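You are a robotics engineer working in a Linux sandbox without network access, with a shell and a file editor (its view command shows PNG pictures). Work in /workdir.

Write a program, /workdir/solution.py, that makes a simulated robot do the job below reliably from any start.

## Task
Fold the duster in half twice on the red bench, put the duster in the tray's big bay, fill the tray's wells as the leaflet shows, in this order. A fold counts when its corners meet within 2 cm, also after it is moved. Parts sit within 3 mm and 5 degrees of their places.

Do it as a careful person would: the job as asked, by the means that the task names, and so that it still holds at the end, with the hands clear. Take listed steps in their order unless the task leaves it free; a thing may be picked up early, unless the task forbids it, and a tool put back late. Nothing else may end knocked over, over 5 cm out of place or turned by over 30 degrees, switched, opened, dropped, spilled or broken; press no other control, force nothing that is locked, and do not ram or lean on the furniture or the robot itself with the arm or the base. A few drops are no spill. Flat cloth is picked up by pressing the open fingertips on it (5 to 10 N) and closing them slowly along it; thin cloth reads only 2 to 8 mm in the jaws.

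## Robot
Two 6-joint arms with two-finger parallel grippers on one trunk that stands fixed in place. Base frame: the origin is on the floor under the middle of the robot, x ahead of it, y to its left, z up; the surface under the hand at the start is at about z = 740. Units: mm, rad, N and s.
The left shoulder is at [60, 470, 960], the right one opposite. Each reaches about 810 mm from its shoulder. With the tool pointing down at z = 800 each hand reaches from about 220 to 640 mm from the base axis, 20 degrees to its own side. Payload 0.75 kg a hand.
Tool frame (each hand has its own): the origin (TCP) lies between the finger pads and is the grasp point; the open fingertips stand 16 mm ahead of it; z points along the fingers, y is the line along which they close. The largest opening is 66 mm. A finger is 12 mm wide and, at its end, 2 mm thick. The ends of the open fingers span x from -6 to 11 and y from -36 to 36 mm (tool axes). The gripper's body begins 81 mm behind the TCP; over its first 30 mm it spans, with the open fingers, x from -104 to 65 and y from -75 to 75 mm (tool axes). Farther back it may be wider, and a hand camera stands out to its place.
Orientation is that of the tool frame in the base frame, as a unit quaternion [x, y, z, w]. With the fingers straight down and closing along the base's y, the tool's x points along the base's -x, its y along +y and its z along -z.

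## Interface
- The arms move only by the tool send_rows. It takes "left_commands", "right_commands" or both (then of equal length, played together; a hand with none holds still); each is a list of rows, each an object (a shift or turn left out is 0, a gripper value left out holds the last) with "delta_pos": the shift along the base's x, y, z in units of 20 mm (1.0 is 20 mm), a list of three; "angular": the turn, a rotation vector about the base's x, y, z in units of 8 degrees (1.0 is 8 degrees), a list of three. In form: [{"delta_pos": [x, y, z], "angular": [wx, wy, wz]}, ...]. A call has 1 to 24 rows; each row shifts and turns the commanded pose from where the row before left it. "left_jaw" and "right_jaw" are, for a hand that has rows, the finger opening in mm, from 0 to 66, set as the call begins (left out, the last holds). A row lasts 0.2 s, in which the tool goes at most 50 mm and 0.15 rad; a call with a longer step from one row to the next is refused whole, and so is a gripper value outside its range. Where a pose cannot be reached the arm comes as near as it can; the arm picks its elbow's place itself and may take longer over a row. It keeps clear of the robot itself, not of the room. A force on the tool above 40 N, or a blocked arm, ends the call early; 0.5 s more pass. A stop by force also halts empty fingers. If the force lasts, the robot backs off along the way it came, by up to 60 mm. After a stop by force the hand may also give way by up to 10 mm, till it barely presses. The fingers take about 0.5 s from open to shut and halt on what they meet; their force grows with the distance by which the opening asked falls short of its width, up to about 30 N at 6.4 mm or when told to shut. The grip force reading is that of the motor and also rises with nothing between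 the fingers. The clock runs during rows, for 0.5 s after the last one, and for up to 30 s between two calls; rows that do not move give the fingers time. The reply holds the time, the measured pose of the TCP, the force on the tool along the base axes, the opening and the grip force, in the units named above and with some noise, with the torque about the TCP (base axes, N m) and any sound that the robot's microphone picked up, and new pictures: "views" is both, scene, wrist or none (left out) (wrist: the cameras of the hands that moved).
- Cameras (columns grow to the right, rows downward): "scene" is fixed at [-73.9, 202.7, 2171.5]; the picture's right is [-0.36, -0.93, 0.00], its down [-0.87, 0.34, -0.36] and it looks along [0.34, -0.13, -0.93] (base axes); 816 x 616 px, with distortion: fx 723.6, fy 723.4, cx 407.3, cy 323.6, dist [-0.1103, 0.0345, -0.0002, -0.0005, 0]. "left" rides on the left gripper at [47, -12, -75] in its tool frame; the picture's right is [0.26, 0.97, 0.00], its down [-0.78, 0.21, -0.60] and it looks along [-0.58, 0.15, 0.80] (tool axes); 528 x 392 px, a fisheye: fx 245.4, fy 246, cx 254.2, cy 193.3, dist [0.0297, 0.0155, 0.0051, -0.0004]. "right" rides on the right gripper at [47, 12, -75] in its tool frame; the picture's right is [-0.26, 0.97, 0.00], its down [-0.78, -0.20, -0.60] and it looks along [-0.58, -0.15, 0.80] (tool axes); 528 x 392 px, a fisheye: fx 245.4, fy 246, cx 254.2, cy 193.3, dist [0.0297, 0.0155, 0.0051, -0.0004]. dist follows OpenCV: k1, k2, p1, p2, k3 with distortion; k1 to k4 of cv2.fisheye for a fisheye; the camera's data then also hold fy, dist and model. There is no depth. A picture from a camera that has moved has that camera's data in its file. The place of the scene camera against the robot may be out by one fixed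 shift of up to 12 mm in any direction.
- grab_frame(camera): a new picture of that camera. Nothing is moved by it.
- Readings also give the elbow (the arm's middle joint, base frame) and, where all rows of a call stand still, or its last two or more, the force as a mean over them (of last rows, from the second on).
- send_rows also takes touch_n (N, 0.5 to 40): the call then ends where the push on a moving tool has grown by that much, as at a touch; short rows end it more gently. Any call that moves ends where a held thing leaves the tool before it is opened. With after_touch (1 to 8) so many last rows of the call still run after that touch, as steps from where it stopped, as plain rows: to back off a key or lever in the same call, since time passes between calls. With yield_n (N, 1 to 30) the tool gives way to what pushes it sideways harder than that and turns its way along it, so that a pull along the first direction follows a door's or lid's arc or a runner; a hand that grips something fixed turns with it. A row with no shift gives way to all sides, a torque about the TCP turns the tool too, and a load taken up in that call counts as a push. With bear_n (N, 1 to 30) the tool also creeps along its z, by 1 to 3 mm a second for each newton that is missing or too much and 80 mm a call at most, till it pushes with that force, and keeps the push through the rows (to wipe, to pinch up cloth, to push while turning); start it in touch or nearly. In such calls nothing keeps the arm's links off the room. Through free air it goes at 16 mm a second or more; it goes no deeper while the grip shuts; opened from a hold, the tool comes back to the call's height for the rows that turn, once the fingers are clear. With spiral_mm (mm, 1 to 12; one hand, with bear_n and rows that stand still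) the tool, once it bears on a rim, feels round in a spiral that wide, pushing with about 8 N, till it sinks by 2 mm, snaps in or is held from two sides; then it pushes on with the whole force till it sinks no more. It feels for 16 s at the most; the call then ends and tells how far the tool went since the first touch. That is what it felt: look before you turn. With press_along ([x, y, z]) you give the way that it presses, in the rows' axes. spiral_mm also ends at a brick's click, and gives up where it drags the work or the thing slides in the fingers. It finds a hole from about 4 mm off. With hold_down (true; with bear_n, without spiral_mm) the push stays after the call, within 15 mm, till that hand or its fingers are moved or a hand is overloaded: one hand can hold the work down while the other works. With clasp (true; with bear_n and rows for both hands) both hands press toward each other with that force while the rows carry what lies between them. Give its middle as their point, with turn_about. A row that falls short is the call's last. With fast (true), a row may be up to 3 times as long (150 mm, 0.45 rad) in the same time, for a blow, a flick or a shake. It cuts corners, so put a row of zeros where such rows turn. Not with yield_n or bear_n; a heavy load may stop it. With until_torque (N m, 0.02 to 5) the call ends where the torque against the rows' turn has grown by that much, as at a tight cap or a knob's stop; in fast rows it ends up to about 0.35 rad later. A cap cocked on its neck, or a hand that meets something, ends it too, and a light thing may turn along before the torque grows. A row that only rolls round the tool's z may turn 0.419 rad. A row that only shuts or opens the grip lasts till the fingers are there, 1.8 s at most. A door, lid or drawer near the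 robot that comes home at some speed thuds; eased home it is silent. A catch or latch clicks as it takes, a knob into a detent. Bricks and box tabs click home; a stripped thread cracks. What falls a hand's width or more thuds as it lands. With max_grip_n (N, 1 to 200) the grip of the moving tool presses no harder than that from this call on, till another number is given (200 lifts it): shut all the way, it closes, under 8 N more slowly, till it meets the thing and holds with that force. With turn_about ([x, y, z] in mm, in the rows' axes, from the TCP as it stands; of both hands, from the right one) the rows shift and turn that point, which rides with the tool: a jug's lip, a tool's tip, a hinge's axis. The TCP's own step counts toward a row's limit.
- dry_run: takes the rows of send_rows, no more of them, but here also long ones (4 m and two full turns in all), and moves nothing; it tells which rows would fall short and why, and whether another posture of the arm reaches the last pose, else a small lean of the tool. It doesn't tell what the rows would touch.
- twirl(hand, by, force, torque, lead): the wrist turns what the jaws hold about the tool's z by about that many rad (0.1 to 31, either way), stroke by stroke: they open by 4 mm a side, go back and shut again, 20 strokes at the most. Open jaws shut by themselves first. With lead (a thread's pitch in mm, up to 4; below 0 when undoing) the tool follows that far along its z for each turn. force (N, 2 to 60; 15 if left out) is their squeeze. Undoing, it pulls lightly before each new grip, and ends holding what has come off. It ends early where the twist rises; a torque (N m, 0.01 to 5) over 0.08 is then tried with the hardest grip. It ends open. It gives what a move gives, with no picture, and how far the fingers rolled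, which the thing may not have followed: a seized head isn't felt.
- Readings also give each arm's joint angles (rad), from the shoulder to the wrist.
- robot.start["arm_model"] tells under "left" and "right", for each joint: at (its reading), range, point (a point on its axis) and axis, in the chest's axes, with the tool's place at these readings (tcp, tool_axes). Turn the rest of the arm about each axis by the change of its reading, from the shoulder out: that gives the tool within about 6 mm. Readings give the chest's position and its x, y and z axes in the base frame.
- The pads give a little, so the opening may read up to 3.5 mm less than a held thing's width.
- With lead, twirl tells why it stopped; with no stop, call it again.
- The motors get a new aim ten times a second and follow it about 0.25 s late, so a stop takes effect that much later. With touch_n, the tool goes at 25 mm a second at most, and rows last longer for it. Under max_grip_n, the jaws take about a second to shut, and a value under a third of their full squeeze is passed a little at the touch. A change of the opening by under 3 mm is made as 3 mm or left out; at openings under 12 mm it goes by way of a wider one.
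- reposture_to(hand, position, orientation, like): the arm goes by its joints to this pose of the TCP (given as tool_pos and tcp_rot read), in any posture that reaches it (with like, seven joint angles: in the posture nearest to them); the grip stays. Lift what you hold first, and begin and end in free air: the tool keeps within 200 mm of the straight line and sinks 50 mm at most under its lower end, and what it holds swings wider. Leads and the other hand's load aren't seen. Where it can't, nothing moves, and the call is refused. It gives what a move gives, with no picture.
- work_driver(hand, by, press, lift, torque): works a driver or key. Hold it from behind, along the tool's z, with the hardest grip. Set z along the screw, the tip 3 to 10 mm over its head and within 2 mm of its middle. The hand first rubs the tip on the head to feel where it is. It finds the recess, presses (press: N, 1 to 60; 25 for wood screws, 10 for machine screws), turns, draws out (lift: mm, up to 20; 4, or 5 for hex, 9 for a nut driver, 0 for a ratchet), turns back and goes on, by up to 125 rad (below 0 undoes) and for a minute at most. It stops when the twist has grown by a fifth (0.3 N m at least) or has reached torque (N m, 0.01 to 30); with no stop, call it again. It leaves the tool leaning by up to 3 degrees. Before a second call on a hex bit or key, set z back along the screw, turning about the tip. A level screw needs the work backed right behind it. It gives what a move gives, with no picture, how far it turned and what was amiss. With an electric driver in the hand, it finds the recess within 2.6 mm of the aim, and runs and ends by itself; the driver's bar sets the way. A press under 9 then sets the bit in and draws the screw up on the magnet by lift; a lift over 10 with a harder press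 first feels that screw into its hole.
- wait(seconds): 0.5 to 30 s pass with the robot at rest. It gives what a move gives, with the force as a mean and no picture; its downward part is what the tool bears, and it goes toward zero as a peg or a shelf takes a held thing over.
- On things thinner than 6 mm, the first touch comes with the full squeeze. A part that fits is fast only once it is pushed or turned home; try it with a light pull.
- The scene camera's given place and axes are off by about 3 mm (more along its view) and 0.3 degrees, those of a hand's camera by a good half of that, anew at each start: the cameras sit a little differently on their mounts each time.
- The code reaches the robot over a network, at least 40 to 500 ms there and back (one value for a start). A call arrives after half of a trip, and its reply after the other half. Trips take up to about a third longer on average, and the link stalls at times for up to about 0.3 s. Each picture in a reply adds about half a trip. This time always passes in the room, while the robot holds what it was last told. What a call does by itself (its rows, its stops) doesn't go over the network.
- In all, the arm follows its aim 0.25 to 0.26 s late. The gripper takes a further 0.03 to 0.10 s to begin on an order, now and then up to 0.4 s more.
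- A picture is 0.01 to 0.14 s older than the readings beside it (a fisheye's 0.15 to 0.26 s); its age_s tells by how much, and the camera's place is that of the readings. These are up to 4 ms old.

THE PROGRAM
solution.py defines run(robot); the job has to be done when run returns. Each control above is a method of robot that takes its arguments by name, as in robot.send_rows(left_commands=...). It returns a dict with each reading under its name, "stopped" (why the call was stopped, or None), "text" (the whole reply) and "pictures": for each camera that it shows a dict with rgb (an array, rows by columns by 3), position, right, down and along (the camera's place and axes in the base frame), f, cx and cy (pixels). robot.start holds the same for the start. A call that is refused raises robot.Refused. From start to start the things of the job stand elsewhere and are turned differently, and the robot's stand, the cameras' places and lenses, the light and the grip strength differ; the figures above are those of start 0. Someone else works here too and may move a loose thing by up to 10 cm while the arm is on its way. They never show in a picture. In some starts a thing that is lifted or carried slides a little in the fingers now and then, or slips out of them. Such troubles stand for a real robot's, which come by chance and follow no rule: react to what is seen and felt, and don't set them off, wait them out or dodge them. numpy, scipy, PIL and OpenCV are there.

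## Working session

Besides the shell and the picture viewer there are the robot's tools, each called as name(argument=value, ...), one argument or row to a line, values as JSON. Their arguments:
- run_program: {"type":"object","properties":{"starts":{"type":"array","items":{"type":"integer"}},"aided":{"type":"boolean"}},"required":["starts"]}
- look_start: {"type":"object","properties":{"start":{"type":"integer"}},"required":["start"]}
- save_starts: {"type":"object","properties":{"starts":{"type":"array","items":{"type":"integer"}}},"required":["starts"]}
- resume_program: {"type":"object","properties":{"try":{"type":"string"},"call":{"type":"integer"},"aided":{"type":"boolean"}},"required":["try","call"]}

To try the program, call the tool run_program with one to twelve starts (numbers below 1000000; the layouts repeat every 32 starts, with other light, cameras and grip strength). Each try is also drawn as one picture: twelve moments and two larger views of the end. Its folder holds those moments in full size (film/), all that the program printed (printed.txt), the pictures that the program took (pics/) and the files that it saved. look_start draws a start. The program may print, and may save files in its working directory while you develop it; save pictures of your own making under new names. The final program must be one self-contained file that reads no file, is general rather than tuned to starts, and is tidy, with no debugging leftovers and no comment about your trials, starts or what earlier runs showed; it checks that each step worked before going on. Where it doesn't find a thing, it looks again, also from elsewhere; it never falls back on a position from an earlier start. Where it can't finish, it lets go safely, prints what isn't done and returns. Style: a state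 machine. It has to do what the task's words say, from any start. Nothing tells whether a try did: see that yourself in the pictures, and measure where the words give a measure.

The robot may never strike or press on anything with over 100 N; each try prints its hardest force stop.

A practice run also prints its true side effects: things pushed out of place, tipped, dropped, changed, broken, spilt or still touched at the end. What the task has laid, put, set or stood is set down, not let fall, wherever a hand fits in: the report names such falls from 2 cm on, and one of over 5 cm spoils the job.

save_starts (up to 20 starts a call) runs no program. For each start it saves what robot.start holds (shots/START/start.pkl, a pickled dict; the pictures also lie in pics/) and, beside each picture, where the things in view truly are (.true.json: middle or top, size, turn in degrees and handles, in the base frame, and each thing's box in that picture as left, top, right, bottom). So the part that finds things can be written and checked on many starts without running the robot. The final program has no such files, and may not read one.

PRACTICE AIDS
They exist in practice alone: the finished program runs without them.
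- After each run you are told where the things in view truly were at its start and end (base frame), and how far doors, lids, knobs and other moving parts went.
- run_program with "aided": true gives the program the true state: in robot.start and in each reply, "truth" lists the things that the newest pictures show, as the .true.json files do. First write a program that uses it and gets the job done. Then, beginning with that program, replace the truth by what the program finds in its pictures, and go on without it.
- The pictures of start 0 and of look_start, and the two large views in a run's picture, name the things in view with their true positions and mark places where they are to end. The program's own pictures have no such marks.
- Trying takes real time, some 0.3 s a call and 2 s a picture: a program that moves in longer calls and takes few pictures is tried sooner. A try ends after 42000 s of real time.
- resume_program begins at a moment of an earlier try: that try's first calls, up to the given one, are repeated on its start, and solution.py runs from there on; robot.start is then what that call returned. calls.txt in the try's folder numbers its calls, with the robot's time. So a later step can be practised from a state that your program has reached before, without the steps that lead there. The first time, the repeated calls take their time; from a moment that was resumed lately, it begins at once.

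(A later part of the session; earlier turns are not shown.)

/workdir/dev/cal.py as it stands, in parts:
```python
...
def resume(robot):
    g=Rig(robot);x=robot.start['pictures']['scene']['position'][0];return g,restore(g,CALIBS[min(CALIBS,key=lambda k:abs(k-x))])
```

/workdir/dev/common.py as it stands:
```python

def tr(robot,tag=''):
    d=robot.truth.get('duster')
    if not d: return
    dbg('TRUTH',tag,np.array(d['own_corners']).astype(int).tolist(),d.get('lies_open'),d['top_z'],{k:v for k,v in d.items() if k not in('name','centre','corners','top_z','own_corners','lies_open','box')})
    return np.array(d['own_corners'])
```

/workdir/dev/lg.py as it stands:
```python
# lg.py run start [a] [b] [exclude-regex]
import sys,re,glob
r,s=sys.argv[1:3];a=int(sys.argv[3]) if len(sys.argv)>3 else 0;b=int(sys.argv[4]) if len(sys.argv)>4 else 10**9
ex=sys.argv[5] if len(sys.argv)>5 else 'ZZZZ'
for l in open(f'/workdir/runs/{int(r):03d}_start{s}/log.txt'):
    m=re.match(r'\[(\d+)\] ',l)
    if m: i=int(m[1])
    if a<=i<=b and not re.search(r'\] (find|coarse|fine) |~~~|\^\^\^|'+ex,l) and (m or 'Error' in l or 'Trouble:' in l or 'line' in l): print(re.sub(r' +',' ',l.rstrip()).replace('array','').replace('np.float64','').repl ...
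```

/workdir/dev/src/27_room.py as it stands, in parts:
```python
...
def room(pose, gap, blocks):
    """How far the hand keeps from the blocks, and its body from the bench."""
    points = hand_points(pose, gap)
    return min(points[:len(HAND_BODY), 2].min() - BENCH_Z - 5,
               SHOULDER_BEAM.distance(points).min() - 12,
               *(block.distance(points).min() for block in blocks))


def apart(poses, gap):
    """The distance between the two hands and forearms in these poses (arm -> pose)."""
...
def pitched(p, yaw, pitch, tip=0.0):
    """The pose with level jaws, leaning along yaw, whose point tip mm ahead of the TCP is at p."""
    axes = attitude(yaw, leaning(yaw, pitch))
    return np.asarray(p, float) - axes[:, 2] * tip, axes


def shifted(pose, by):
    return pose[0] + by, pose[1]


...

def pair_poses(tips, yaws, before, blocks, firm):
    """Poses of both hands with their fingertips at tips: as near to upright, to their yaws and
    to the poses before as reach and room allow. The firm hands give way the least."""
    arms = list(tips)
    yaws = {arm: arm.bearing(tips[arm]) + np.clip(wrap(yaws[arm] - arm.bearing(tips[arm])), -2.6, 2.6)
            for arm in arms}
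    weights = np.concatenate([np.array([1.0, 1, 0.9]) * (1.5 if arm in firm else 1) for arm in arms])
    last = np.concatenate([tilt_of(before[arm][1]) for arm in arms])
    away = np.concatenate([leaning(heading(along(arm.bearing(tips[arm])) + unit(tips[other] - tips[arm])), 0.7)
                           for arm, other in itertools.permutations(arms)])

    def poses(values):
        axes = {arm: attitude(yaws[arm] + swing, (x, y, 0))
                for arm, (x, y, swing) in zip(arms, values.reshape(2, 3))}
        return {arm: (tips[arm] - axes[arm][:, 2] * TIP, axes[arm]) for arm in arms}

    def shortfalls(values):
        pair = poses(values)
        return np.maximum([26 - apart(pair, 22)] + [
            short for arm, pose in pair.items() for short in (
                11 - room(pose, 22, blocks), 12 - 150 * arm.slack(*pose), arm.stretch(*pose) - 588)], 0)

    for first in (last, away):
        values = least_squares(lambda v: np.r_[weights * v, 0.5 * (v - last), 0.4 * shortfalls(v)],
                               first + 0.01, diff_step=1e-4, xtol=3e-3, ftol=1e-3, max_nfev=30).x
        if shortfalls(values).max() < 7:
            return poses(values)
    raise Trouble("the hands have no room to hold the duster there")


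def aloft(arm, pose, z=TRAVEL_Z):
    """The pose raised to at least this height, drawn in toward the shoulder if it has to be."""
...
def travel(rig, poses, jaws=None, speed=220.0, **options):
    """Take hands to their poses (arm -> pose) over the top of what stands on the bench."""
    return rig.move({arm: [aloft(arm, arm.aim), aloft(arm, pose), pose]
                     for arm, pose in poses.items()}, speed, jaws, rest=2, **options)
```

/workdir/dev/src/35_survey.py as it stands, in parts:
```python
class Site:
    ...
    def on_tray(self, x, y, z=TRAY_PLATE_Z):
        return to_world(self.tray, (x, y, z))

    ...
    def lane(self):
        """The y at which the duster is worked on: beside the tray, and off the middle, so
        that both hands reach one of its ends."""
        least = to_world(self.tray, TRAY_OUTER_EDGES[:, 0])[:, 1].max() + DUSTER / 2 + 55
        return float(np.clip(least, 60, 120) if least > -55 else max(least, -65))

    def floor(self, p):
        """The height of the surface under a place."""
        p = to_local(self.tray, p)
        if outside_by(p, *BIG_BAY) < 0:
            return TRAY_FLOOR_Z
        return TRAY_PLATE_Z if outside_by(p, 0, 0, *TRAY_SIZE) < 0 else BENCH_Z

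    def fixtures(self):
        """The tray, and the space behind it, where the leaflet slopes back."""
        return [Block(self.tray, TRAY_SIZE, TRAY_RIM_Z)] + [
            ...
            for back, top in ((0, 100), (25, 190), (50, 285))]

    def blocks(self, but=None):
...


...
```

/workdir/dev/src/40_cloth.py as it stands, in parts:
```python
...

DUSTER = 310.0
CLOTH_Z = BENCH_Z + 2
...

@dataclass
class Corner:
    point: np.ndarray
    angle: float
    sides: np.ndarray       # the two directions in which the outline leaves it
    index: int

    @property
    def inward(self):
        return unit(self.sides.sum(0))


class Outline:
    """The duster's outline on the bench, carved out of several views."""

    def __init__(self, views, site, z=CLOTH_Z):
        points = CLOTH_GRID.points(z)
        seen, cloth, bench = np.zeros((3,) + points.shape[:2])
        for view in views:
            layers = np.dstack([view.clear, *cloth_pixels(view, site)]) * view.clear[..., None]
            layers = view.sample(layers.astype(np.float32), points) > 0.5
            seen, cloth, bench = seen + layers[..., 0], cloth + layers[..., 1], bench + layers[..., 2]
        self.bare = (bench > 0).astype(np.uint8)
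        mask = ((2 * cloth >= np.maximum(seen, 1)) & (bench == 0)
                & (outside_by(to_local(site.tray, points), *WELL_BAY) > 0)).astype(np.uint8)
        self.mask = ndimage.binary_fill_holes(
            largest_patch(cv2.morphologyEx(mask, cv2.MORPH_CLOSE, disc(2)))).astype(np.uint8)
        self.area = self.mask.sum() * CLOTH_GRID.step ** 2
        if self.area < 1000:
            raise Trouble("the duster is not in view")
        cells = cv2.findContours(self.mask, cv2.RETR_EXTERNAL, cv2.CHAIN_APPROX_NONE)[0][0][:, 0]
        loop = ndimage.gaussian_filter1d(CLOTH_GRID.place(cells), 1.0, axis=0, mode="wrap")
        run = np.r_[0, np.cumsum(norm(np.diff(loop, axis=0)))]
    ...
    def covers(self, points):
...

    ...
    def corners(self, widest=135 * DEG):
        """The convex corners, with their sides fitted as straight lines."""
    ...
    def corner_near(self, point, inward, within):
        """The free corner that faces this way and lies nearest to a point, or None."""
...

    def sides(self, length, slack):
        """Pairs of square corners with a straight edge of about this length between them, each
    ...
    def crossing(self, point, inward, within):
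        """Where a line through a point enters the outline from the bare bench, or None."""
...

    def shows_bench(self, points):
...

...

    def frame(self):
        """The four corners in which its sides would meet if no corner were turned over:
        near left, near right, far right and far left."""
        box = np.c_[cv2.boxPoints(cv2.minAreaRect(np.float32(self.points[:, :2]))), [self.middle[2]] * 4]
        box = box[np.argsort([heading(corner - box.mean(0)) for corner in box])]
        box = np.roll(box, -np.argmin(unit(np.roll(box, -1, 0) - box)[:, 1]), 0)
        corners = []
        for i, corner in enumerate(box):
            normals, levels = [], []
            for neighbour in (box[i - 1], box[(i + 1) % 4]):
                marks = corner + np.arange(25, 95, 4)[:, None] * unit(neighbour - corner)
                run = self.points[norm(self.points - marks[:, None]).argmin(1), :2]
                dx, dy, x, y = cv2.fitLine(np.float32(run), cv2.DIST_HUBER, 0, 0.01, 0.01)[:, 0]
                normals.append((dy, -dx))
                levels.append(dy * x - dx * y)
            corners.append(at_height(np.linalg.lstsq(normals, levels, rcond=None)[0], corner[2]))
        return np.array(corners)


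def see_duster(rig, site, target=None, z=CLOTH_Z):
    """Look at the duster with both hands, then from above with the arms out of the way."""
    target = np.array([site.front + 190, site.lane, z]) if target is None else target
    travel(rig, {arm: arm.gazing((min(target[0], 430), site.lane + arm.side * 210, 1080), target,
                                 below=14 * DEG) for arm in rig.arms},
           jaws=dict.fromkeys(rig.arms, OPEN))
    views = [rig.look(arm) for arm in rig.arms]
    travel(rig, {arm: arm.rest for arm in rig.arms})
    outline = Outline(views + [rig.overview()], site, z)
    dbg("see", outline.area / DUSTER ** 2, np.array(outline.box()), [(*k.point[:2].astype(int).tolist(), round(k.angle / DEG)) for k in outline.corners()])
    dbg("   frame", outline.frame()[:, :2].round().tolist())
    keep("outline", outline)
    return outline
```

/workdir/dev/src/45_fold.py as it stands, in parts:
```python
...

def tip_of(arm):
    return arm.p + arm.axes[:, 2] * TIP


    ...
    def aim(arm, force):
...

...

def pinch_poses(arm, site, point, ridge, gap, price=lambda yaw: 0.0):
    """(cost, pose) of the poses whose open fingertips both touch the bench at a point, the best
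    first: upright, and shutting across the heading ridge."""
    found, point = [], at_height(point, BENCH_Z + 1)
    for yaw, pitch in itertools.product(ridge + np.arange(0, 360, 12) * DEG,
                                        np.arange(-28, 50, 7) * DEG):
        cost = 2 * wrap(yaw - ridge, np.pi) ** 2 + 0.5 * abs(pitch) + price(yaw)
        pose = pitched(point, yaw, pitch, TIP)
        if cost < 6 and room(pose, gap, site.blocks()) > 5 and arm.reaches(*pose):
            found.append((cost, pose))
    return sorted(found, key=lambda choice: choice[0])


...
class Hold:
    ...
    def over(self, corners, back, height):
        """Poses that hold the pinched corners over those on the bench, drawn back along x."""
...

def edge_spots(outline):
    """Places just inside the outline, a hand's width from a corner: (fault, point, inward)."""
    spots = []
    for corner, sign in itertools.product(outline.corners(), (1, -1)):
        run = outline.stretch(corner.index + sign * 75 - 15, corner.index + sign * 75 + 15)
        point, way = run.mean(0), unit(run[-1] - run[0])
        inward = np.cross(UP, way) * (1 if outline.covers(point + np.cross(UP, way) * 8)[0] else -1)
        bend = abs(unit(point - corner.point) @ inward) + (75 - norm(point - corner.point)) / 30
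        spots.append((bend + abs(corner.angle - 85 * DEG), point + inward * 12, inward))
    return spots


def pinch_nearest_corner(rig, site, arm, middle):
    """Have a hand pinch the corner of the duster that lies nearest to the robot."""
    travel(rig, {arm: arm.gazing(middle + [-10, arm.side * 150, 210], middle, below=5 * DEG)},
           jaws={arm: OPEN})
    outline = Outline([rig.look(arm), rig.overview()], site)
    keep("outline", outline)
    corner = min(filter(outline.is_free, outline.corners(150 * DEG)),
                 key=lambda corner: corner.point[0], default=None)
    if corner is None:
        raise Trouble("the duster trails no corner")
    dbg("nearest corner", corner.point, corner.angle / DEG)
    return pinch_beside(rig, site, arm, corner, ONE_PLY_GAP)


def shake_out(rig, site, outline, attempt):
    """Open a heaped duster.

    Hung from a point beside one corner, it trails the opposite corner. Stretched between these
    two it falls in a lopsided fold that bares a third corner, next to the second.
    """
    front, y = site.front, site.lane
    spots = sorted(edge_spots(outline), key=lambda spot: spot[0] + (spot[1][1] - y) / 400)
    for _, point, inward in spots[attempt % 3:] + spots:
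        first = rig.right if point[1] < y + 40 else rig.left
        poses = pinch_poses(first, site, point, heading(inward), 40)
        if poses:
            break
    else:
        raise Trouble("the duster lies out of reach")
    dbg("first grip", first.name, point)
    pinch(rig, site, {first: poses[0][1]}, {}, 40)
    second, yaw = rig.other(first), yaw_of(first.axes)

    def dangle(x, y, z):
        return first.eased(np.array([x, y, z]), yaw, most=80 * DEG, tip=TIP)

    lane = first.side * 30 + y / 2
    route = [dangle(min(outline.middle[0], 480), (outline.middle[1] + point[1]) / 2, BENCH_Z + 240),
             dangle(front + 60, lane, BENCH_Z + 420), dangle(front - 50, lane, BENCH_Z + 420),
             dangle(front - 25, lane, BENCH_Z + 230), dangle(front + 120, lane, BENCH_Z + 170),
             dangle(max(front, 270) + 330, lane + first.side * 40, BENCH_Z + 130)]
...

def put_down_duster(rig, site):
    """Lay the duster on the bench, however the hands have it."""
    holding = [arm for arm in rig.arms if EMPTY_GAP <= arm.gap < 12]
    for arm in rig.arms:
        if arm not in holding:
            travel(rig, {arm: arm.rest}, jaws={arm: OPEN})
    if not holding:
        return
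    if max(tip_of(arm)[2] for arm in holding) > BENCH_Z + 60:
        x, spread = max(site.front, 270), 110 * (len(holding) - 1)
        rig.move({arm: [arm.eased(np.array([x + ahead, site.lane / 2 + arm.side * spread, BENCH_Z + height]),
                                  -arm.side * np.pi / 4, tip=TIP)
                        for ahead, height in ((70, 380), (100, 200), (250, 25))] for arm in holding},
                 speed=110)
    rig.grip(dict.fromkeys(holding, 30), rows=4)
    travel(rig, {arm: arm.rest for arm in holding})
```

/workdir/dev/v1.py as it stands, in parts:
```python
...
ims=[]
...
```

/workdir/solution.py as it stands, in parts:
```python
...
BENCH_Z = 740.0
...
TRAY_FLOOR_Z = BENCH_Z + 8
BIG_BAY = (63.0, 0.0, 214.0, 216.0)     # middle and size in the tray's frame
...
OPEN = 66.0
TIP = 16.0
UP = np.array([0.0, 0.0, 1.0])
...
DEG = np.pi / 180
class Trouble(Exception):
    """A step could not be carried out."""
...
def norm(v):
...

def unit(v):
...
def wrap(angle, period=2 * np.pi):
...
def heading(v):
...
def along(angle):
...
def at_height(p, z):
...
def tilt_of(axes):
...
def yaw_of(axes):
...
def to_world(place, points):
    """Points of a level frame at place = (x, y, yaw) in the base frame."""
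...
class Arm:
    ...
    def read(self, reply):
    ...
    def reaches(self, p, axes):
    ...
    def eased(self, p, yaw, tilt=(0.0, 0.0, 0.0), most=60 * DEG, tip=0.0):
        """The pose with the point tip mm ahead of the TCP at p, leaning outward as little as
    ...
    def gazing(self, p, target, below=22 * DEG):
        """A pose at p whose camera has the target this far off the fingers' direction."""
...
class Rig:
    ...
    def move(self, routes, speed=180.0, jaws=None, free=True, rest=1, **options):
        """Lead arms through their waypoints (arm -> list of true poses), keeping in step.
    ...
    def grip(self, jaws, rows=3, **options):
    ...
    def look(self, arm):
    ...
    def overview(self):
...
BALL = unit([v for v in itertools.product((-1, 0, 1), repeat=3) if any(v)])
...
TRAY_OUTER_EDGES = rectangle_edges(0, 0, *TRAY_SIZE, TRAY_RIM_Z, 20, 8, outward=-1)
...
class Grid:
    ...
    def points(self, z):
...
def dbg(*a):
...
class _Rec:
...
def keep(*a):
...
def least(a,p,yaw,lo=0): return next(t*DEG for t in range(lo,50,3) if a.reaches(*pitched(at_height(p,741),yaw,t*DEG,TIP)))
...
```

View /workdir/tmp/a.png

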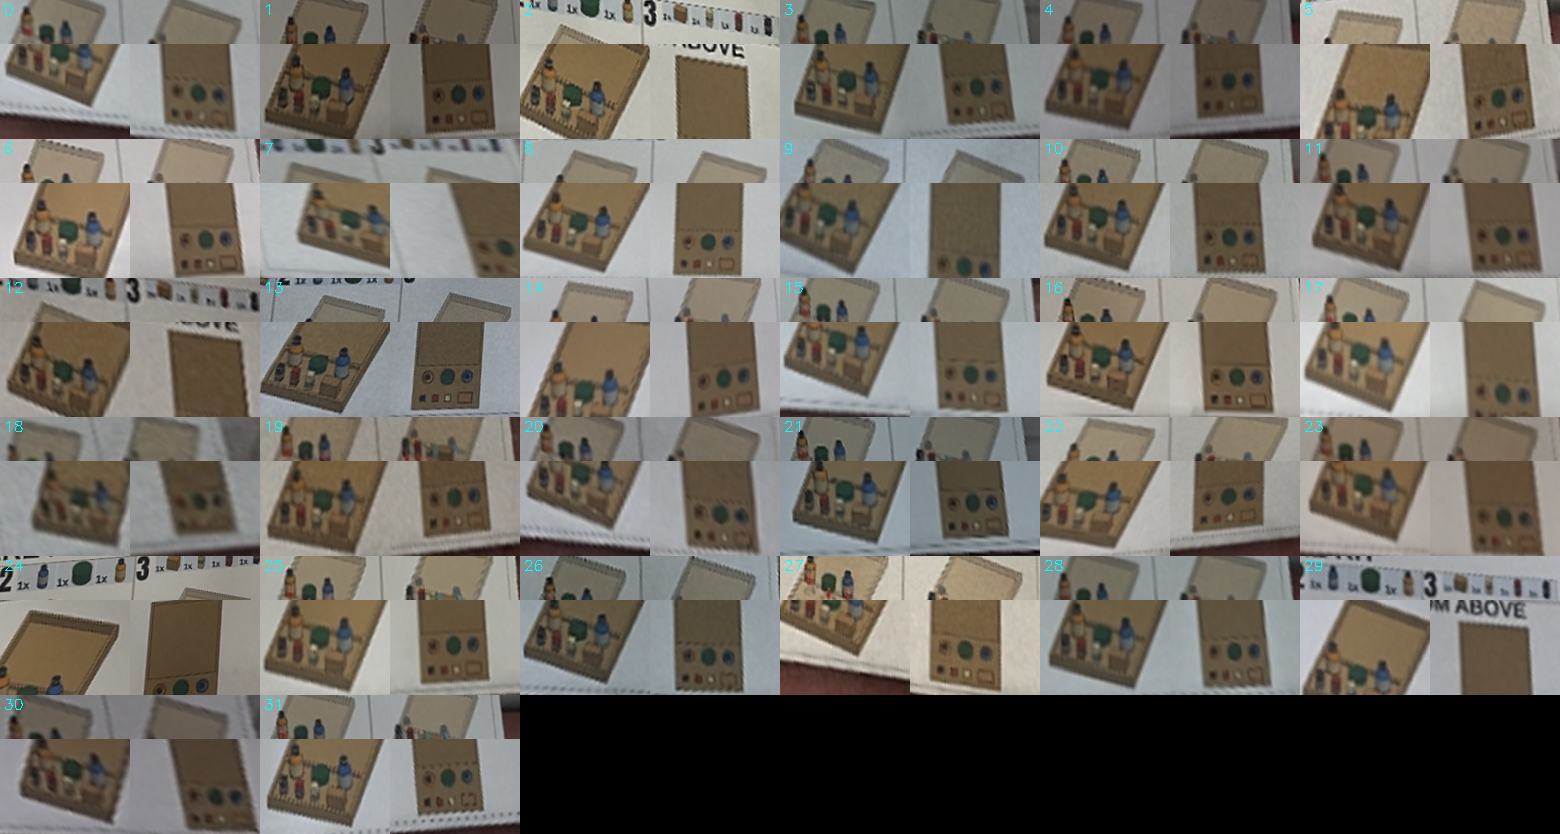

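```bash
cd /workdir/dev && cp -r src src_v1 && python3 - <<'P'
import re
s=open('src/35_survey.py').read()
a=s.index('        """The y at which the duster');b=s.index('    def floor')
s=s[:a]+'''        """The y at which the duster is worked on: beside the tray, where both hands reach."""
        return max(45.0, to_world(self.tray, TRAY_OUTER_EDGES[:, 0])[:, 1].max() + DUSTER / 2 + 20)

'''+s[b:]
open('src/35_survey.py','w').write(s)

s=open('src/40_cloth.py').read()
s=s.replace('DUSTER = 310.0','DUSTER = 314.0')
a=s.index('    def frame(self)');b=s.index('def see_duster')
s=s[:a]+'''    def meeting(self, point, ways):
        """Where the two sides that leave a point these ways would meet if their corner were
        not turned over."""
        normals, levels = [], []
        for way in ways:
            marks = point + np.arange(25, 80, 3)[:, None] * unit(way)
            run = self.points[norm(self.points - marks[:, None]).argmin(1), :2]
            dx, dy, x, y = cv2.fitLine(np.float32(run), cv2.DIST_HUBER, 0, 0.01, 0.01)[:, 0]
            normals.append((dy, -dx))
            levels.append(dy * x - dx * y)
        return at_height(np.linalg.lstsq(normals, levels, rcond=None)[0], point[2])

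    def frame(self):
        """The meetings of its four sides: near left, near right, far right and far left."""
        box = np.c_[cv2.boxPoints(cv2.minAreaRect(np.float32(self.points[:, :2]))), [self.middle[2]] * 4]
        box = box[np.argsort([heading(corner - box.mean(0)) for corner in box])]
        box = np.roll(box, -np.argmin(unit(np.roll(box, -1, 0) - box)[:, 1]), 0)
        return np.array([self.meeting(box[i], box[[i - 1, i - 3]] - box[i]) for i in range(4)])


'''+s[b:]+'''

@dataclass
class CloseLook:
    """A near corner of the laid out duster, as the hand over it sees it."""
    view: View
    point: np.ndarray       # where its sides meet
    ways: np.ndarray        # their directions: away from the robot, and toward the other corner
    blunt: float            # how far the cloth stays from that point


def see_near_corners(rig, site, outline):
    frame = outline.frame()
    guesses = {rig.left: (frame[0], unit(frame[[3, 1]] - frame[0])),
               rig.right: (frame[1], unit(frame[[2, 0]] - frame[1]))}
    poses = {arm: arm.eased(point + ways.sum(0) * 18 + UP * 75, heading(ways.sum(0)), tip=TIP)
             for arm, (point, ways) in guesses.items()}
    if not all(poses.values()) or min(room(pose, OPEN, site.blocks()) for pose in poses.values()) < 5:
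        raise Trouble("the hands can't get over the duster's corners")
    travel(rig, poses, jaws=dict.fromkeys(poses, OPEN))
    looks = {}
    for arm, (point, ways) in guesses.items():
        view = rig.look(arm)
        close = Outline([view], site)
        meeting = close.meeting(point, ways)
        if norm(meeting - point) > 25:
            raise Trouble("the duster is not where it was")
        looks[arm] = CloseLook(view, meeting, ways, norm(close.points - meeting).min())
        dbg("   near corner", arm.name, meeting, meeting - point, looks[arm].blunt)
        keep("close", arm.name, meeting, ways, looks[arm].blunt)
    return looks
'''
open('src/40_cloth.py','w').write(s)

s=open('src/45_fold.py').read()
press=s[s.index('def tip_of'):s.index('def pinch_poses')]
edge_spots=s[s.index('def edge_spots'):s.index('def pinch_nearest_corner')]
put_down=s[s.index('def put_down_duster'):]
open('src/43_pinch.py','w').write('''# ---------------------------------------------------------------- holding the duster

CORNER_GAP = 44.0       # openings that gather a corner and an edge of the duster
EDGE_GAP = 34.0
CORNER_DEPTH = 0.45     # how far inside a corner the fingertips meet, as a share of the opening
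EMPTY_GAP = 0.6         # shut jaws read less with nothing between them,
ONE_PLY_GAP = 2.9       # and less than this with a ridge of one ply
PRESS_N = 8.5           # as read, with the joints' friction
HANDS_APART = 18.0


'''+press+'''def pinch_poses(arm, site, point, ridge, gap, price=lambda yaw, pitch: 0.0):
    """(cost, pose) of the poses whose open fingertips both touch the bench at a point, the best
    first: upright, and shutting across the heading ridge."""
    found, point = [], at_height(point, BENCH_Z + 1)
    point[2] += site.floor(point) - BENCH_Z
    for yaw, pitch in itertools.product(ridge + np.arange(0, 360, 12) * DEG,
                                        np.arange(-28, 50, 7) * DEG):
        cost = 2 * wrap(yaw - ridge, np.pi) ** 2 + 0.5 * abs(pitch) + price(yaw, pitch)
        pose = pitched(point, yaw, pitch, TIP)
        if cost < 6 and room(pose, gap, site.blocks()) > 5 and arm.reaches(*pose):
            found.append((cost, pose))
    return sorted(found, key=lambda choice: choice[0])


def check_holding(arms):
    for arm in arms:
        if arm.gap < EMPTY_GAP:
            raise Trouble(f"the {arm.name} hand does not hold the duster")


def hover(rig, site, poses):
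    """Bring open hands over their poses; gives the duster's outline as each of them sees it."""
    travel(rig, {arm: aloft(arm, shifted(pose, UP * 12 - pose[1][:, 2] * 38), 0)
                 for arm, pose in poses.items()}, jaws=dict.fromkeys(poses, OPEN))
    outlines = {arm: Outline([rig.look(arm)], site) for arm in poses}
    for arm, (p, axes) in poses.items():
        if not outlines[arm].covers(p + axes[:, 2] * TIP + BALL * 14).any():
            raise Trouble("the duster is not where it was")
    return outlines


def pinch(rig, poses, gap, rise=20.0):
    """Press the fingertips on the cloth, shut them along it and raise it a little."""
    rig.move({arm: [shifted(pose, UP * 18)] for arm, pose in poses.items()},
             jaws=dict.fromkeys(poses, gap))
    press(rig, poses)
    dbg("   pressed", [(a.name[0], round(yaw_of(a.axes) / DEG), round(norm(tilt_of(a.axes)) / DEG), a.p - p[0], a.force.round(), rig.look(a) and "") for a, p in poses.items()])
    rig.grip(dict.fromkeys(poses, 0), rows=6, max_grip_n=40)
    rig.move({arm: [shifted(pose, UP * rise)] for arm, pose in poses.items()}, speed=60)
    dbg("   pinched", [arm.gap for arm in poses], [tip_of(arm) for arm in poses])


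def corner_poses(arm, site, corner, gap, backward=1.5):
    """The pinch_poses at a corner, with a price on those whose camera faces off the duster."""
    return pinch_poses(arm, site, corner.point + corner.inward * gap * CORNER_DEPTH,
                       heading(corner.inward), gap,
                       lambda yaw, pitch: backward * (along(yaw) @ corner.inward < 0.2))


def pinch_corner(rig, site, arm, corner, gap, backward=1.5):
    """Pinch a corner, keeping off the other hand. Gives the hand's heading less that of the
    corner's diagonal."""
    other = rig.other(arm)
    pose = next((pose for _, pose in corner_poses(arm, site, corner, gap, backward)
                 if all(apart({arm: shifted(pose, UP * rise), other: other.aim}, OPEN) > HANDS_APART
                        for rise in (0, 50, 100))), None)
    if pose is None:
        raise Trouble(f"the {arm.name} hand can't get at the duster's corner")
    seen = hover(rig, site, {arm: pose})[arm].corner_near(corner.point, corner.inward, 30) or corner
    dbg("   close look", arm.name, seen.point - corner.point, round(seen.angle / DEG))
    pinch(rig, {arm: shifted(pose, at_height(seen.point - corner.point, 0))}, gap)
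    check_holding([arm])
    return wrap(yaw_of(pose[1]) - heading(seen.inward))


@dataclass
class Edge:
    """A place on the duster's outline."""
    point: np.ndarray
    inward: np.ndarray

    def poses(self, arm, site, inset, price):
        return pinch_poses(arm, site, self.point + self.inward * inset, heading(self.inward),
                           EDGE_GAP, price)


def facing(direction, weight, best_pitch=0.0):
    """A price on the poses whose camera faces otherwise."""
    return lambda yaw, pitch: weight * abs(wrap(yaw - heading(direction))) + abs(pitch - best_pitch)


def plan_edges(site, edges, inset, weight):
    """The cost and the poses for pinching two edges (arm -> Edge) that face each other."""
    choices = [edge.poses(arm, site, inset, facing(edge.inward, weight))[:8] for arm, edge in edges.items()]
    for pair in sorted(itertools.product(*choices), key=lambda pair: sum(cost ** 2 for cost, _ in pair)):
        poses = {arm: pose for arm, (_, pose) in zip(edges, pair)}
        if apart(poses, OPEN) > 10:
            return sum(cost for cost, _ in pair), poses
    return np.inf, None


def find_edges(rig, site, edges, poses):
    """The poses, shifted as far as a close look shows their edges to be off."""
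    if not poses:
        raise Trouble("the hands can't get at the duster's edges")
    found = {}
    for arm, outline in hover(rig, site, poses).items():
        seen = outline.crossing(edges[arm].point, edges[arm].inward, 25)
        if seen is None:
            raise Trouble("the duster's edge is not where it should be")
        dbg("   edge", arm.name, seen - edges[arm].point)
        found[arm] = shifted(poses[arm], seen - edges[arm].point)
    return found


def release(rig, arms):
    rig.grip(dict.fromkeys(arms, 22), rows=4)
    rig.move({arm: [aloft(arm, shifted(arm.aim, UP * 25 - arm.aim[1][:, 2] * 35), 0)] for arm in arms},
             speed=80, rest=2)


class Hold:
    """Both hands holding the duster along a line.

    The span is that line's length, and the yaws are the hands' headings when it runs along y.
    """

    def __init__(self, rig, site, span=None, yaws=None):
        self.rig, self.site = rig, site
        self.span = span or norm(self.line()) - 2
        self.yaws = yaws or {arm: yaw_of(arm.axes) - self.swing() for arm in rig.arms}
        self.last = {arm: arm.aim for arm in rig.arms}

    def line(self):
        return tip_of(self.rig.left) - tip_of(self.rig.right)

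    def middle(self):
        return tip_of(self.rig.right) + self.line() / 2

    def swing(self):
        return wrap(heading(self.line()) - np.pi / 2)

    def at(self, x, y, height, swing=0.0, slack=0.0):
        """The next poses, with the line's middle this high over the bench."""
        half = along(swing + np.pi / 2) * (self.span - slack) / 2
        self.last = pair_poses({arm: np.array([x, y, BENCH_Z + height]) + half * arm.side for arm in self.yaws},
                               {arm: yaw + swing for arm, yaw in self.yaws.items()},
                               self.last, self.site.fixtures())
        return self.last

    def go(self, *steps, speed=100.0, rest=1):
        done = self.rig.move({arm: [step[arm] for step in steps] for arm in self.rig.arms},
                             speed, rest=rest)
        dbg("   go", [(a.gap, tip_of(a).round(), round(yaw_of(a.axes)/DEG), round(norm(tilt_of(a.axes))/DEG)) for a in self.rig.arms])
        check_holding(self.rig.arms)
        if not done:
            raise Trouble(f"the duster could not be moved: {self.rig.halt}")

    def lift(self, length, y):
        """Raise the line till this length hangs from it, turning it to run along y."""
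        start, swing = self.middle() - UP * BENCH_Z, self.swing()
        end = np.array([max(self.site.front + 60, 360), y, length + 30])
        slack = max(self.span - norm(self.line()), 0)
        stages = [(0.35, 0.35, 0), (0.8, 0.75, 0)] + [
            (1, 1, turned) for turned in np.linspace(0, 1, 2 + int(abs(swing) / 0.35))[1:]]
        self.go(*(self.at(*(start + (end - start) * [share, share, rise]), swing * (1 - turned),
                          slack * (1 - turned)) for share, rise, turned in stages), speed=120)

    def draw_on(self, length, y, *route):
        """Let this length hang in front of the bench, then draw it on over the edge, which
        smooths it, by a route of (x, height)."""
        self.lift(length, y)
        before = self.site.front - 24
        self.go(self.at(before, y, length + 30), rest=3)
        self.go(*(self.at(x, y, height) for x, height in ((before, 75 + length / 2), *route)), speed=80)


'''+put_down)

open('src/45_fold.py','w').write('''# ---------------------------------------------------------------- spreading the duster

def lay_flat(hold):
    front, length = hold.site.front, DUSTER - 20
    hold.draw_on(length + 15, hold.site.lane, (front + 90, 150), (front + length - 30, 90),
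                 (front + length + 30, 12))
    release(hold.rig, hold.rig.arms)


def take_side(rig, site, outline, attempt):
    """Pinch one ply at both ends of a straight side; None if the duster has none within reach."""
    plans = []
    for fault, left, right in outline.sides(DUSTER - 5, 25)[:4]:
        across = np.cross(unit(left.point - right.point), UP)
        if outline.area < 0.62 * DUSTER ** 2 and across[0] < 0:
            continue
        left, right = sorted((left.point, right.point), key=lambda point: -point[1])
        edges = {arm: Edge(point + across * 30, unit(right - left) * arm.side)
                 for arm, point in zip(rig.arms, (left, right))}
        cost, poses = plan_edges(site, edges, 20, 0.5)
        plans.append((cost + fault - 2 * abs(across[0]) - across[0] * (-1) ** attempt, edges, poses))
    cost, edges, poses = min(plans, key=lambda plan: plan[0], default=(np.inf, None, None))
    if not poses:
        return None
    dbg("take side", len(plans), cost, [edge.point for edge in edges.values()])
    poses = find_edges(rig, site, edges, poses)
    pinch(rig, poses, 28)
    check_holding(poses)
    hold = Hold(rig, site)
    hold.span -= sum(14 * abs(arm.axes[:, 1] @ edge.inward) for arm, edge in edges.items())
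    return hold


'''+edge_spots+'''def pinch_nearest_corner(rig, site, arm, middle):
    """Have a hand pinch the corner of the duster that lies nearest to the robot."""
    travel(rig, {arm: arm.gazing(middle + [-10, arm.side * 150, 210], middle, below=5 * DEG)},
           jaws={arm: OPEN})
    outline = Outline([rig.look(arm), rig.overview()], site)
    keep("outline", outline)
    corner = min(filter(outline.is_free, outline.corners(150 * DEG)),
                 key=lambda corner: corner.point[0], default=None)
    if corner is None:
        raise Trouble("the duster trails no corner")
    dbg("nearest corner", corner.point, corner.angle / DEG)
    return pinch_corner(rig, site, arm, corner, CORNER_GAP)


def pinch_heap(rig, site, outline, attempt):
    """Pinch a heaped duster beside one of its corners. Gives the arm that did it."""
    spots = sorted(edge_spots(outline), key=lambda spot: spot[0] + (spot[1][1] - site.lane) / 400)
    for _, point, inward in spots[attempt % 3:] + spots + [(0, outline.middle, along(0))]:
        for arm in sorted(rig.arms, key=lambda arm: arm.side * (site.lane + 40 - point[1])):
            for _, pose in pinch_poses(arm, site, point, heading(inward), 40):
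                dbg("first grip", arm.name, point)
                hover(rig, site, {arm: pose})
                pinch(rig, {arm: pose}, 40)
                check_holding([arm])
                return arm
    raise Trouble("the duster lies out of reach")


def shake_out(rig, site, outline, attempt):
    """Take a heaped duster by two neighbouring corners.

    Hung from a point beside one corner, it trails the opposite corner. Stretched between these
    two it falls in a lopsided fold that bares a third corner, next to the second.
    """
    front, y = site.front, site.lane
    first = pinch_heap(rig, site, outline, attempt)
    second, yaw, start = rig.other(first), yaw_of(first.axes), (outline.middle + tip_of(first)) / 2
    lane = first.side * 30 + y * 0.7
    route = [first.eased(np.array([x, y, BENCH_Z + height]), yaw, most=80 * DEG, tip=TIP) for x, y, height in (
        (min(start[0], 480), start[1], 240), (front + 60, lane, 420), (front - 50, lane, 420),
        (front - 25, lane, 230), (front + 120, lane, 170),
        (max(front, 270) + 330, lane + first.side * 40, 130))]
    if not all(route) or not rig.move({first: route}, speed=110):
        raise Trouble("the duster could not be lifted")
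    check_holding([first])
    twists = {second: pinch_nearest_corner(rig, site, second, np.array([front + 130, lane, CLOTH_Z]))}
    hold = Hold(rig, site, min(norm(tip_of(first) - tip_of(second)) + 25, 350),
                {first: yaw, second: -second.side * np.pi / 2})
    hold.draw_on(245, y + 15, (front + 90, 80), (max(front + 50, 330) + 203, 50))
    release(rig, [first])
    twists[first] = pinch_nearest_corner(rig, site, first, np.array([front + 110, y, CLOTH_Z]))
    yaws = {arm: twists[arm] - arm.side * np.pi / 4 for arm in rig.arms}
    gathered = sum(CORNER_GAP * (CORNER_DEPTH / np.sqrt(2) + abs(np.cos(yaw)) / 2) for yaw in yaws.values())
    dbg("spans", DUSTER - 6 - gathered, norm(hold.line()))
    return Hold(rig, site, min(DUSTER - 6 - gathered, norm(hold.line()) + 15), yaws)


# ---------------------------------------------------------------- folding the duster

def fold_once(rig, site, corners):
    """Lift the spread duster by the middles of two edges, so that it hangs double, and lay it
    down. The upper half lies slacker, and so leaves a rim of the lower one bare."""
    inward = unit(corners[rig.right].point - corners[rig.left].point)
    edges = {arm: Edge(corner.point + corner.ways[0] * DUSTER / 2, inward * arm.side)
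             for arm, corner in corners.items()}
    pinch(rig, find_edges(rig, site, edges, plan_edges(site, edges, 16, 10)[1]), EDGE_GAP)
    check_holding(rig.arms)
    front, length = site.front, DUSTER / 2 - 8
    end = max(305, front + 16) + length
    Hold(rig, site).draw_on(length, site.lane, (front + 5, 110), (front + 70, 60), (end - 20, 30), (end, 7))
    release(rig, rig.arms)


def pinch_rim(rig, site, edge):
    """Have the right hand pinch the rim of the lower ply, which then carries the upper one."""
    arm = rig.right
    choices = edge.poses(arm, site, 0, facing(edge.inward, 10, 7 * DEG))
    pose = find_edges(rig, site, {arm: edge}, choices and {arm: choices[0][1]})[arm]
    inset = 3.0
    for _ in range(4):
        pinch(rig, {arm: shifted(pose, edge.inward * inset)}, EDGE_GAP, rise=32)
        under = pose[0] + pose[1][:, 2] * TIP + edge.inward * 5 + BALL * 3
        bare = Outline([rig.look(arm)], site).shows_bench(under).mean()
        dbg("   rim", inset, arm.gap, bare)
        keep("truth", "rim")
        if arm.gap >= EMPTY_GAP and bare > 0.3:
            rig.move({arm: [pitched(at_height(tip_of(arm), BENCH_Z + 10), heading(edge.inward), 30 * DEG, TIP)]})
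            return
        inset += 3.5 if arm.gap < EMPTY_GAP else -3
        press(rig, {arm: shifted(pose, edge.inward * inset)})
        rig.grip({arm: EDGE_GAP}, rows=5)
    raise Trouble("the lower ply of the folded duster could not be pinched")


def fold_again(rig, site, outline, corners):
    """Lift the folded duster by the middles of its long sides, and lay it down toward the tray."""
    near = np.array([corners[arm].point for arm in rig.arms])
    frame = outline.frame()
    rim, crease = near.mean(0), (frame[2:] + near - frame[:2]).mean(0)
    inward = unit(crease - rim)
    pinch_rim(rig, site, Edge(rim, inward))
    edge = Edge(crease, -inward)
    poses = next(({rig.left: pose} for _, pose in edge.poses(rig.left, site, 18, facing(inward, 10))
                  if apart({rig.left: pose, rig.right: rig.right.aim}, EDGE_GAP) > 0), None)
    dbg("   apart", poses and apart({**poses, rig.right: rig.right.aim}, EDGE_GAP))
    pinch(rig, find_edges(rig, site, {rig.left: edge}, poses), EDGE_GAP, rise=12)
    hold = Hold(rig, site)
    (x, y, _), swing = hold.middle(), hold.swing()
    hold.go(*(hold.at(x, y + aside, height, swing) for aside, height in ((0, 60), (15, 130), (50, 172), (110, 172))),
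            speed=70, rest=4)
    dbg("   hangs", rig.look(rig.right) and "")
    keep("truth", "hangs")
    hold.go(*(hold.at(x, y + aside, height, swing)
              for aside, height in ((85, 138), (30, 112), (-40, 72), (-105, 32), (-135, 8))), speed=70)
    release(rig, rig.arms)


def stow(rig, site, corner):
    """Draw the folded duster over the tray's rim into the big bay, by its closed corner."""
    arm, way = rig.right, along(site.tray[2] - np.pi / 4)
    yaw = heading(-way) + pinch_corner(rig, site, arm, corner, 50, backward=0)
    end = site.on_tray(*BIG_BAY[:2], TRAY_FLOOR_Z) + way * 100
    route = [arm.eased(end - way * back + UP * height, yaw, tip=TIP)
             for back, height in ((280, 55), (200, 62), (120, 62), (50, 45), (0, 14))]
    if not all(route) or not rig.move({arm: route}, speed=60):
        raise Trouble("the duster could not be drawn into the tray")
    check_holding([arm])
    release(rig, [arm])
''')
s=open('src/27_room.py').read()
s=s.replace('before, blocks, firm):','before, blocks):').replace(' The firm hands give way the least.','')
s=s.replace('np.concatenate([np.array([1.0, 1, 0.9]) * (1.5 if arm in firm else 1) for arm in arms])','np.tile([1.3, 1.3, 1.2], 2)')
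open('src/27_room.py','w').write(s)
P
cat > exp23.py <<'P'

def run(robot):
    g,site=resume(robot)
    o=see_duster(g,site)
    for k in range(3):
        c=see_near_corners(g,site,o)
        if max(x.blunt for x in c.values())<8: break
        lay_flat(take_side(g,site,o,k));o=see_duster(g,site);dbg('CALL',_Rec.n)
    fold_once(g,site,c)
    o=see_duster(g,site);dbg('CALL',_Rec.n)
    fold_again(g,site,o,see_near_corners(g,site,o))
    o=see_duster(g,site);dbg('CALL',_Rec.n)
    stow(g,site,max(o.corners(),key=lambda k:k.point[0]-k.point[1]))
    see_duster(g,site,site.on_tray(63,0),755)
P
./build.sh common.py cal.py exp23.py && python3 -m pyflakes ../solution.py 2>&1 | head; python3 -c "import sol"
```

```text
python3.13: No module named pyflakes
```

resume_program(
  try="014_start1",
  call=128,
  aided=true,
)

```text
start 1: the program ran to its end; ended at 285 s after 19 calls; force stops 0; side effects: care cloth is still touched; picture: runs/037_start1/film.png
truly, at the start (base frame, mm): duster middle [446.0, 19.0, 756.0], its own corners [[381.0, 109.0, 741.0], [427.0, 23.0, 740.0], [535.0, -111.0, 741.0], [404.0, 47.0, 755.0]], 25% lying open; red bench top [590.0, 0.0, 740.0], turned -90.0 degrees; tray's big bay top [531.0, -305.0, 748.0], turned -90.0 degrees; oil bottle middle [349.0, 535.0, 785.0], turned -66.0 degrees; beeswax tin middle [296.0, 302.0, 758.0], turned 84.0 degrees; soap bottle middle [503.0, 524.0, 785.0], turned -138.0 degrees; black filler stick middle [569.0, 447.0, 768.0], turned 129.0 degrees; red filler stick middle [766.0, 416.0, 768.0], turned 10.0 degrees; cream filler stick middle [461.0, 318.0, 768.0], turned -81.0 degrees; cork rubber middle [309.0, 435.0, 765.0], turned -19.0 degrees; wooden kit tray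 middle [468.0, -305.0, 756.0], turned -90.0 degrees
truly, at the end (base frame, mm): duster middle [486.0, 21.0, 742.0], its own corners [[325.0, 173.0, 742.0], [586.0, 177.0, 748.0], [584.0, -131.0, 747.0], [349.0, -133.0, 756.0]], 88% lying open; red bench top [590.0, 0.0, 740.0], turned -90.0 degrees; tray's big bay top [531.0, -305.0, 748.0], turned -90.0 degrees; beeswax tin middle [296.0, 302.0, 758.0], turned 84.0 degrees; soap bottle middle [503.0, 524.0, 785.0], turned -138.0 degrees; black filler stick middle [569.0, 447.0, 768.0], turned 129.0 degrees; red filler stick middle [766.0, 416.0, 768.0], turned 10.0 degrees; cream filler stick middle [461.0, 318.0, 768.0], turned -81.0 degrees; cork rubber middle [309.0, 435.0, 765.0], turned -19.0 degrees; wooden kit tray middle [468.0, -305.0, 756.0], turned -90.0 degrees; kit leaflet middle [774.0, -354.0, 873.0], turned -87.0 degrees
rm.name} hand does not hold the duster")
<run_path>.Trouble: the left hand does not hold the duster
```

resume_program(
  try="014_start24",
  call=196,
  aided=true,
)

```text
start 24: the program ran to its end; ended at 610 s after 93 calls; force stops 0; side effects: none; picture: runs/038_start24/film.png
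truly, at the start (base frame, mm): duster middle [451.0, 9.0, 758.0], its own corners [[377.0, 108.0, 741.0], [442.0, 40.0, 741.0], [514.0, -133.0, 741.0], [383.0, 34.0, 747.0]], 27% lying open; red bench top [590.0, 0.0, 740.0], turned -90.0 degrees; tray's big bay top [531.0, -305.0, 748.0], turned -90.0 degrees; oil bottle middle [587.0, 505.0, 785.0], turned 15.0 degrees; beeswax tin middle [322.0, 267.0, 758.0], turned 168.0 degrees; soap bottle middle [384.0, 448.0, 785.0], turned -89.0 degrees; black filler stick middle [712.0, 379.0, 768.0], turned 149.0 degrees; red filler stick middle [492.0, 252.0, 768.0], turned 163.0 degrees; cream filler stick middle [612.0, 178.0, 768.0], turned 69.0 degrees; cork rubber middle [630.0, 272.0, 765.0], turned 65.0 degrees; wooden kit tray middle [468.0, -305.0, 756.0], turned -90.0 degrees
truly, at the end (base frame, mm): duster middle [558.0, -320.0, 761.0], its own corners [[545.0, -213.0, 749.0], [468.0, -293.0, 752.0], [446.0, -273.0, 749.0], [556.0, -214.0, 751.0]], 24% lying open; red bench top [590.0, 0.0, 740.0], turned -90.0 degrees; tray's big bay top [531.0, -305.0, 748.0], turned -90.0 degrees; oil bottle middle [587.0, 505.0, 785.0], turned 15.0 degrees; beeswax tin middle [322.0, 267.0, 758.0], turned 168.0 degrees; soap bottle middle [384.0, 448.0, 785.0], turned -89.0 degrees; black filler stick middle [712.0, 379.0, 768.0], turned 149.0 degrees; red filler stick middle [503.0, 292.0, 768.0], turned 158.0 degrees; cream filler stick middle [564.0, 352.0, 768.0], turned 76.0 degrees; cork rubber middle [630.0, 272.0, 765.0], turned 65.0 degrees; wooden kit tray middle [468.0, -305.0, 756.0], turned -90.0 degrees
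```

```bash
cd /workdir/dev && python3 lg.py 37 1 0 999 '  press ' && python3 lg.py 38 24 0 999 '  press ' && python3 v1.py 38 24 5 99
```

```text
[5] see 0.91 [292.5 317.3] [(339,-124,131),(616,-117,86),(608,180,102),(317,178,89)]
[5] frame [[317.0,176.0],[340.0,-138.0],[618.0,-117.0],[606.0,190.0]]
[5] TRUTH [[325,173,742],[597,174,771],[589,-126,742],[349,-133,757]] 0.89 []
[7] near corner left [318.2 172.2 742. ] [ 1.5 -4.2 0. ] 0.82
[8] near corner right [ 341. -137.3 742. ] [0.8 0.5 0. ] 11.79
[8] take side 2 0.67 [([578.9,180. ,742. ]),([ 586.2,-118.5,742. ])]
[11] edge left [-0.1 4.5 0. ]
[11] edge right [ 0. -1. 0.]
[15] pressed [('l',-89,7,([-0.8,-0.3,0. ]),([-10.,6.,9.]),''),('r',80,29,([1.1,1.5,5. ]),([-10.,-5.,10.]),'')]
[17] pinched [0.0,1.9] [([575.8,166.8,750. ]),([ 583.9,-102.2,751.1])]
[17] Traceback (most recent call last):
 File "solution.py",line 2133,in run
 File "solution.py",line 2166,in run
 File "solution.py",line 1418,in take_side
 File "solution.py",line 1223,in check_holding
<run_path>.Trouble: the left hand does not hold the duster
[5] see 0.98 [318.8 320.2] [(377,-169,96),(679,-114,90),(624,183,93),(320,146,83)]
[5] frame [[324.0,146.0],[374.0,-173.0],[680.0,-111.0],[624.0,181.0]]
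[5] TRUTH [[683,-129,744],[377,-171,745],[329,137,741],[622,174,752]] 0.97 []
[7] near corner left [323.7 140.8 742. ] [ 0.2 -4.9 0. ] 1.16
[8] near corner right [ 373. -163.5 742. ] [-1.4 9. 0. ] 2.57
[11] edge left [-1.1 6.9 0. ]
[11] edge right [ 0.8 -4.9 0. ]
[16] pressed [('l',-81,0,([-0.1,0.6,-2.2]),([ 0.,0.,14.]),''),('r',99,7,([2.9,1.6,1.3]),([-9.,-6.,10.]),'')]
[18] pinched [1.8,1.8] [([479.1,152.6,753.8]),([ 525.6,-121.7,755.9])]
[19] go [(1.8,([361.,183.,921.]),-90,3),(1.8,([363.,-94.,920.]),90,6)]
[20] go [(1.8,([210.,182.,920.]),-90,2),(1.8,([208.,-94.,921.]),90,6)]
[21] go [(1.8,([452.,182.,749.]),-90,5),(1.8,([455.,-90.,752.]),90,7)]
[28] see 0.51 [165.3 317.5] [(315,-117,100),(468,-110,89),(466,200,89),(310,200,78)]
[28] frame [[316.0,200.0],[311.0,-116.0],[471.0,-109.0],[466.0,200.0]]
[28] TRUTH [[326,-124,745],[320,-116,752],[321,194,743],[324,193,741]] 0.49 [12. 4.]
[28] CALL 30
[30] near corner left [315.3 196.4 742. ] [-0.4 -4.1 0. ] 2.60
[31] near corner right [ 316.4 -112.3 742. ] [5.1 3.9 0. ] 1.82
[33] edge right [-10. -0.2 0. ]
[36] pressed [('r',1,7,([-0.8,-1. ,0.7]),([-0.,3.,15.]),'')]
[38] pinched [1.6] [([305.6,38.7,765.2])]
[39] rim 3.00 1.60 0.00
[39] TRUTH rim [[321,-120,745],[305,-103,745],[307,183,741],[321,190,741]] 0.49 [23. 16.]
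[50] pressed [('r',1,7,([-0.2,-1.6,0.9]),([-2.,-5.,10.]),'')]
[52] pinched [1.4] [([305.7,41.2,773.8])]
[53] rim 0.00 1.40 0.38
[53] TRUTH rim [[309,-103,746],[285,-62,744],[299,182,741],[328,201,741]] 0.49 [48. 35.]
[54] apart 23.76
[56] edge left [-11. -0.3 0. ]
[60] pressed [('l',1,0,([-0.7,1. ,-1.9]),([-4.,4.,11.]),'')]
[62] pinched [1.6] [([440.1,48.8,742.2])]
[63] go [(1.6,([439.,158.,914.]),1,13),(1.4,([307.,151.,914.]),-4,30)]
[64] hangs
[64] TRUTH hangs [[462,81,741],[290,123,816],[326,141,761],[420,189,741]] 0.14 [68.]
[66] go [(1.6,([440.,-86.,744.]),27,33),(1.4,([308.,-88.,745.]),-3,23)]
[73] see 0.34 [185.4 251.3] [(306,-100,126),(467,-80,132),(523,48,112),(466,108,91),(306,63,83),(277,2,102)]
[73] frame [[272.0,56.0],[308.0,-103.0],[473.0,-53.0],[474.0,112.0]]
[73] TRUTH [[465,60,741],[288,-5,742],[317,58,741],[478,98,741]] 0.34 [40. 69.]
[73] CALL 75
[76] close look right [-6.9 -3.1 0. ] 125
[79] pressed [('r',138,1,([-0. ,0.4,1.3]),([-4.,-3.,11.]),'')]
[81] pinched [2.8] [([442.9,-69.4,753.8])]
[91] see 0.25 [193.2 196.6] [(615,-404,88),(622,-338,132),(634,-251,115),(554,-199,117),(527,-214,127),(441,-245,87)]
[91] frame [[439.0,-274.0],[484.0,-357.0],[617.0,-405.0],[632.0,-267.0]]
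[91] TRUTH [[545,-213,749],[468,-293,752],[446,-273,749],[556,-214,751]] 0.24 [11. 30.]
```

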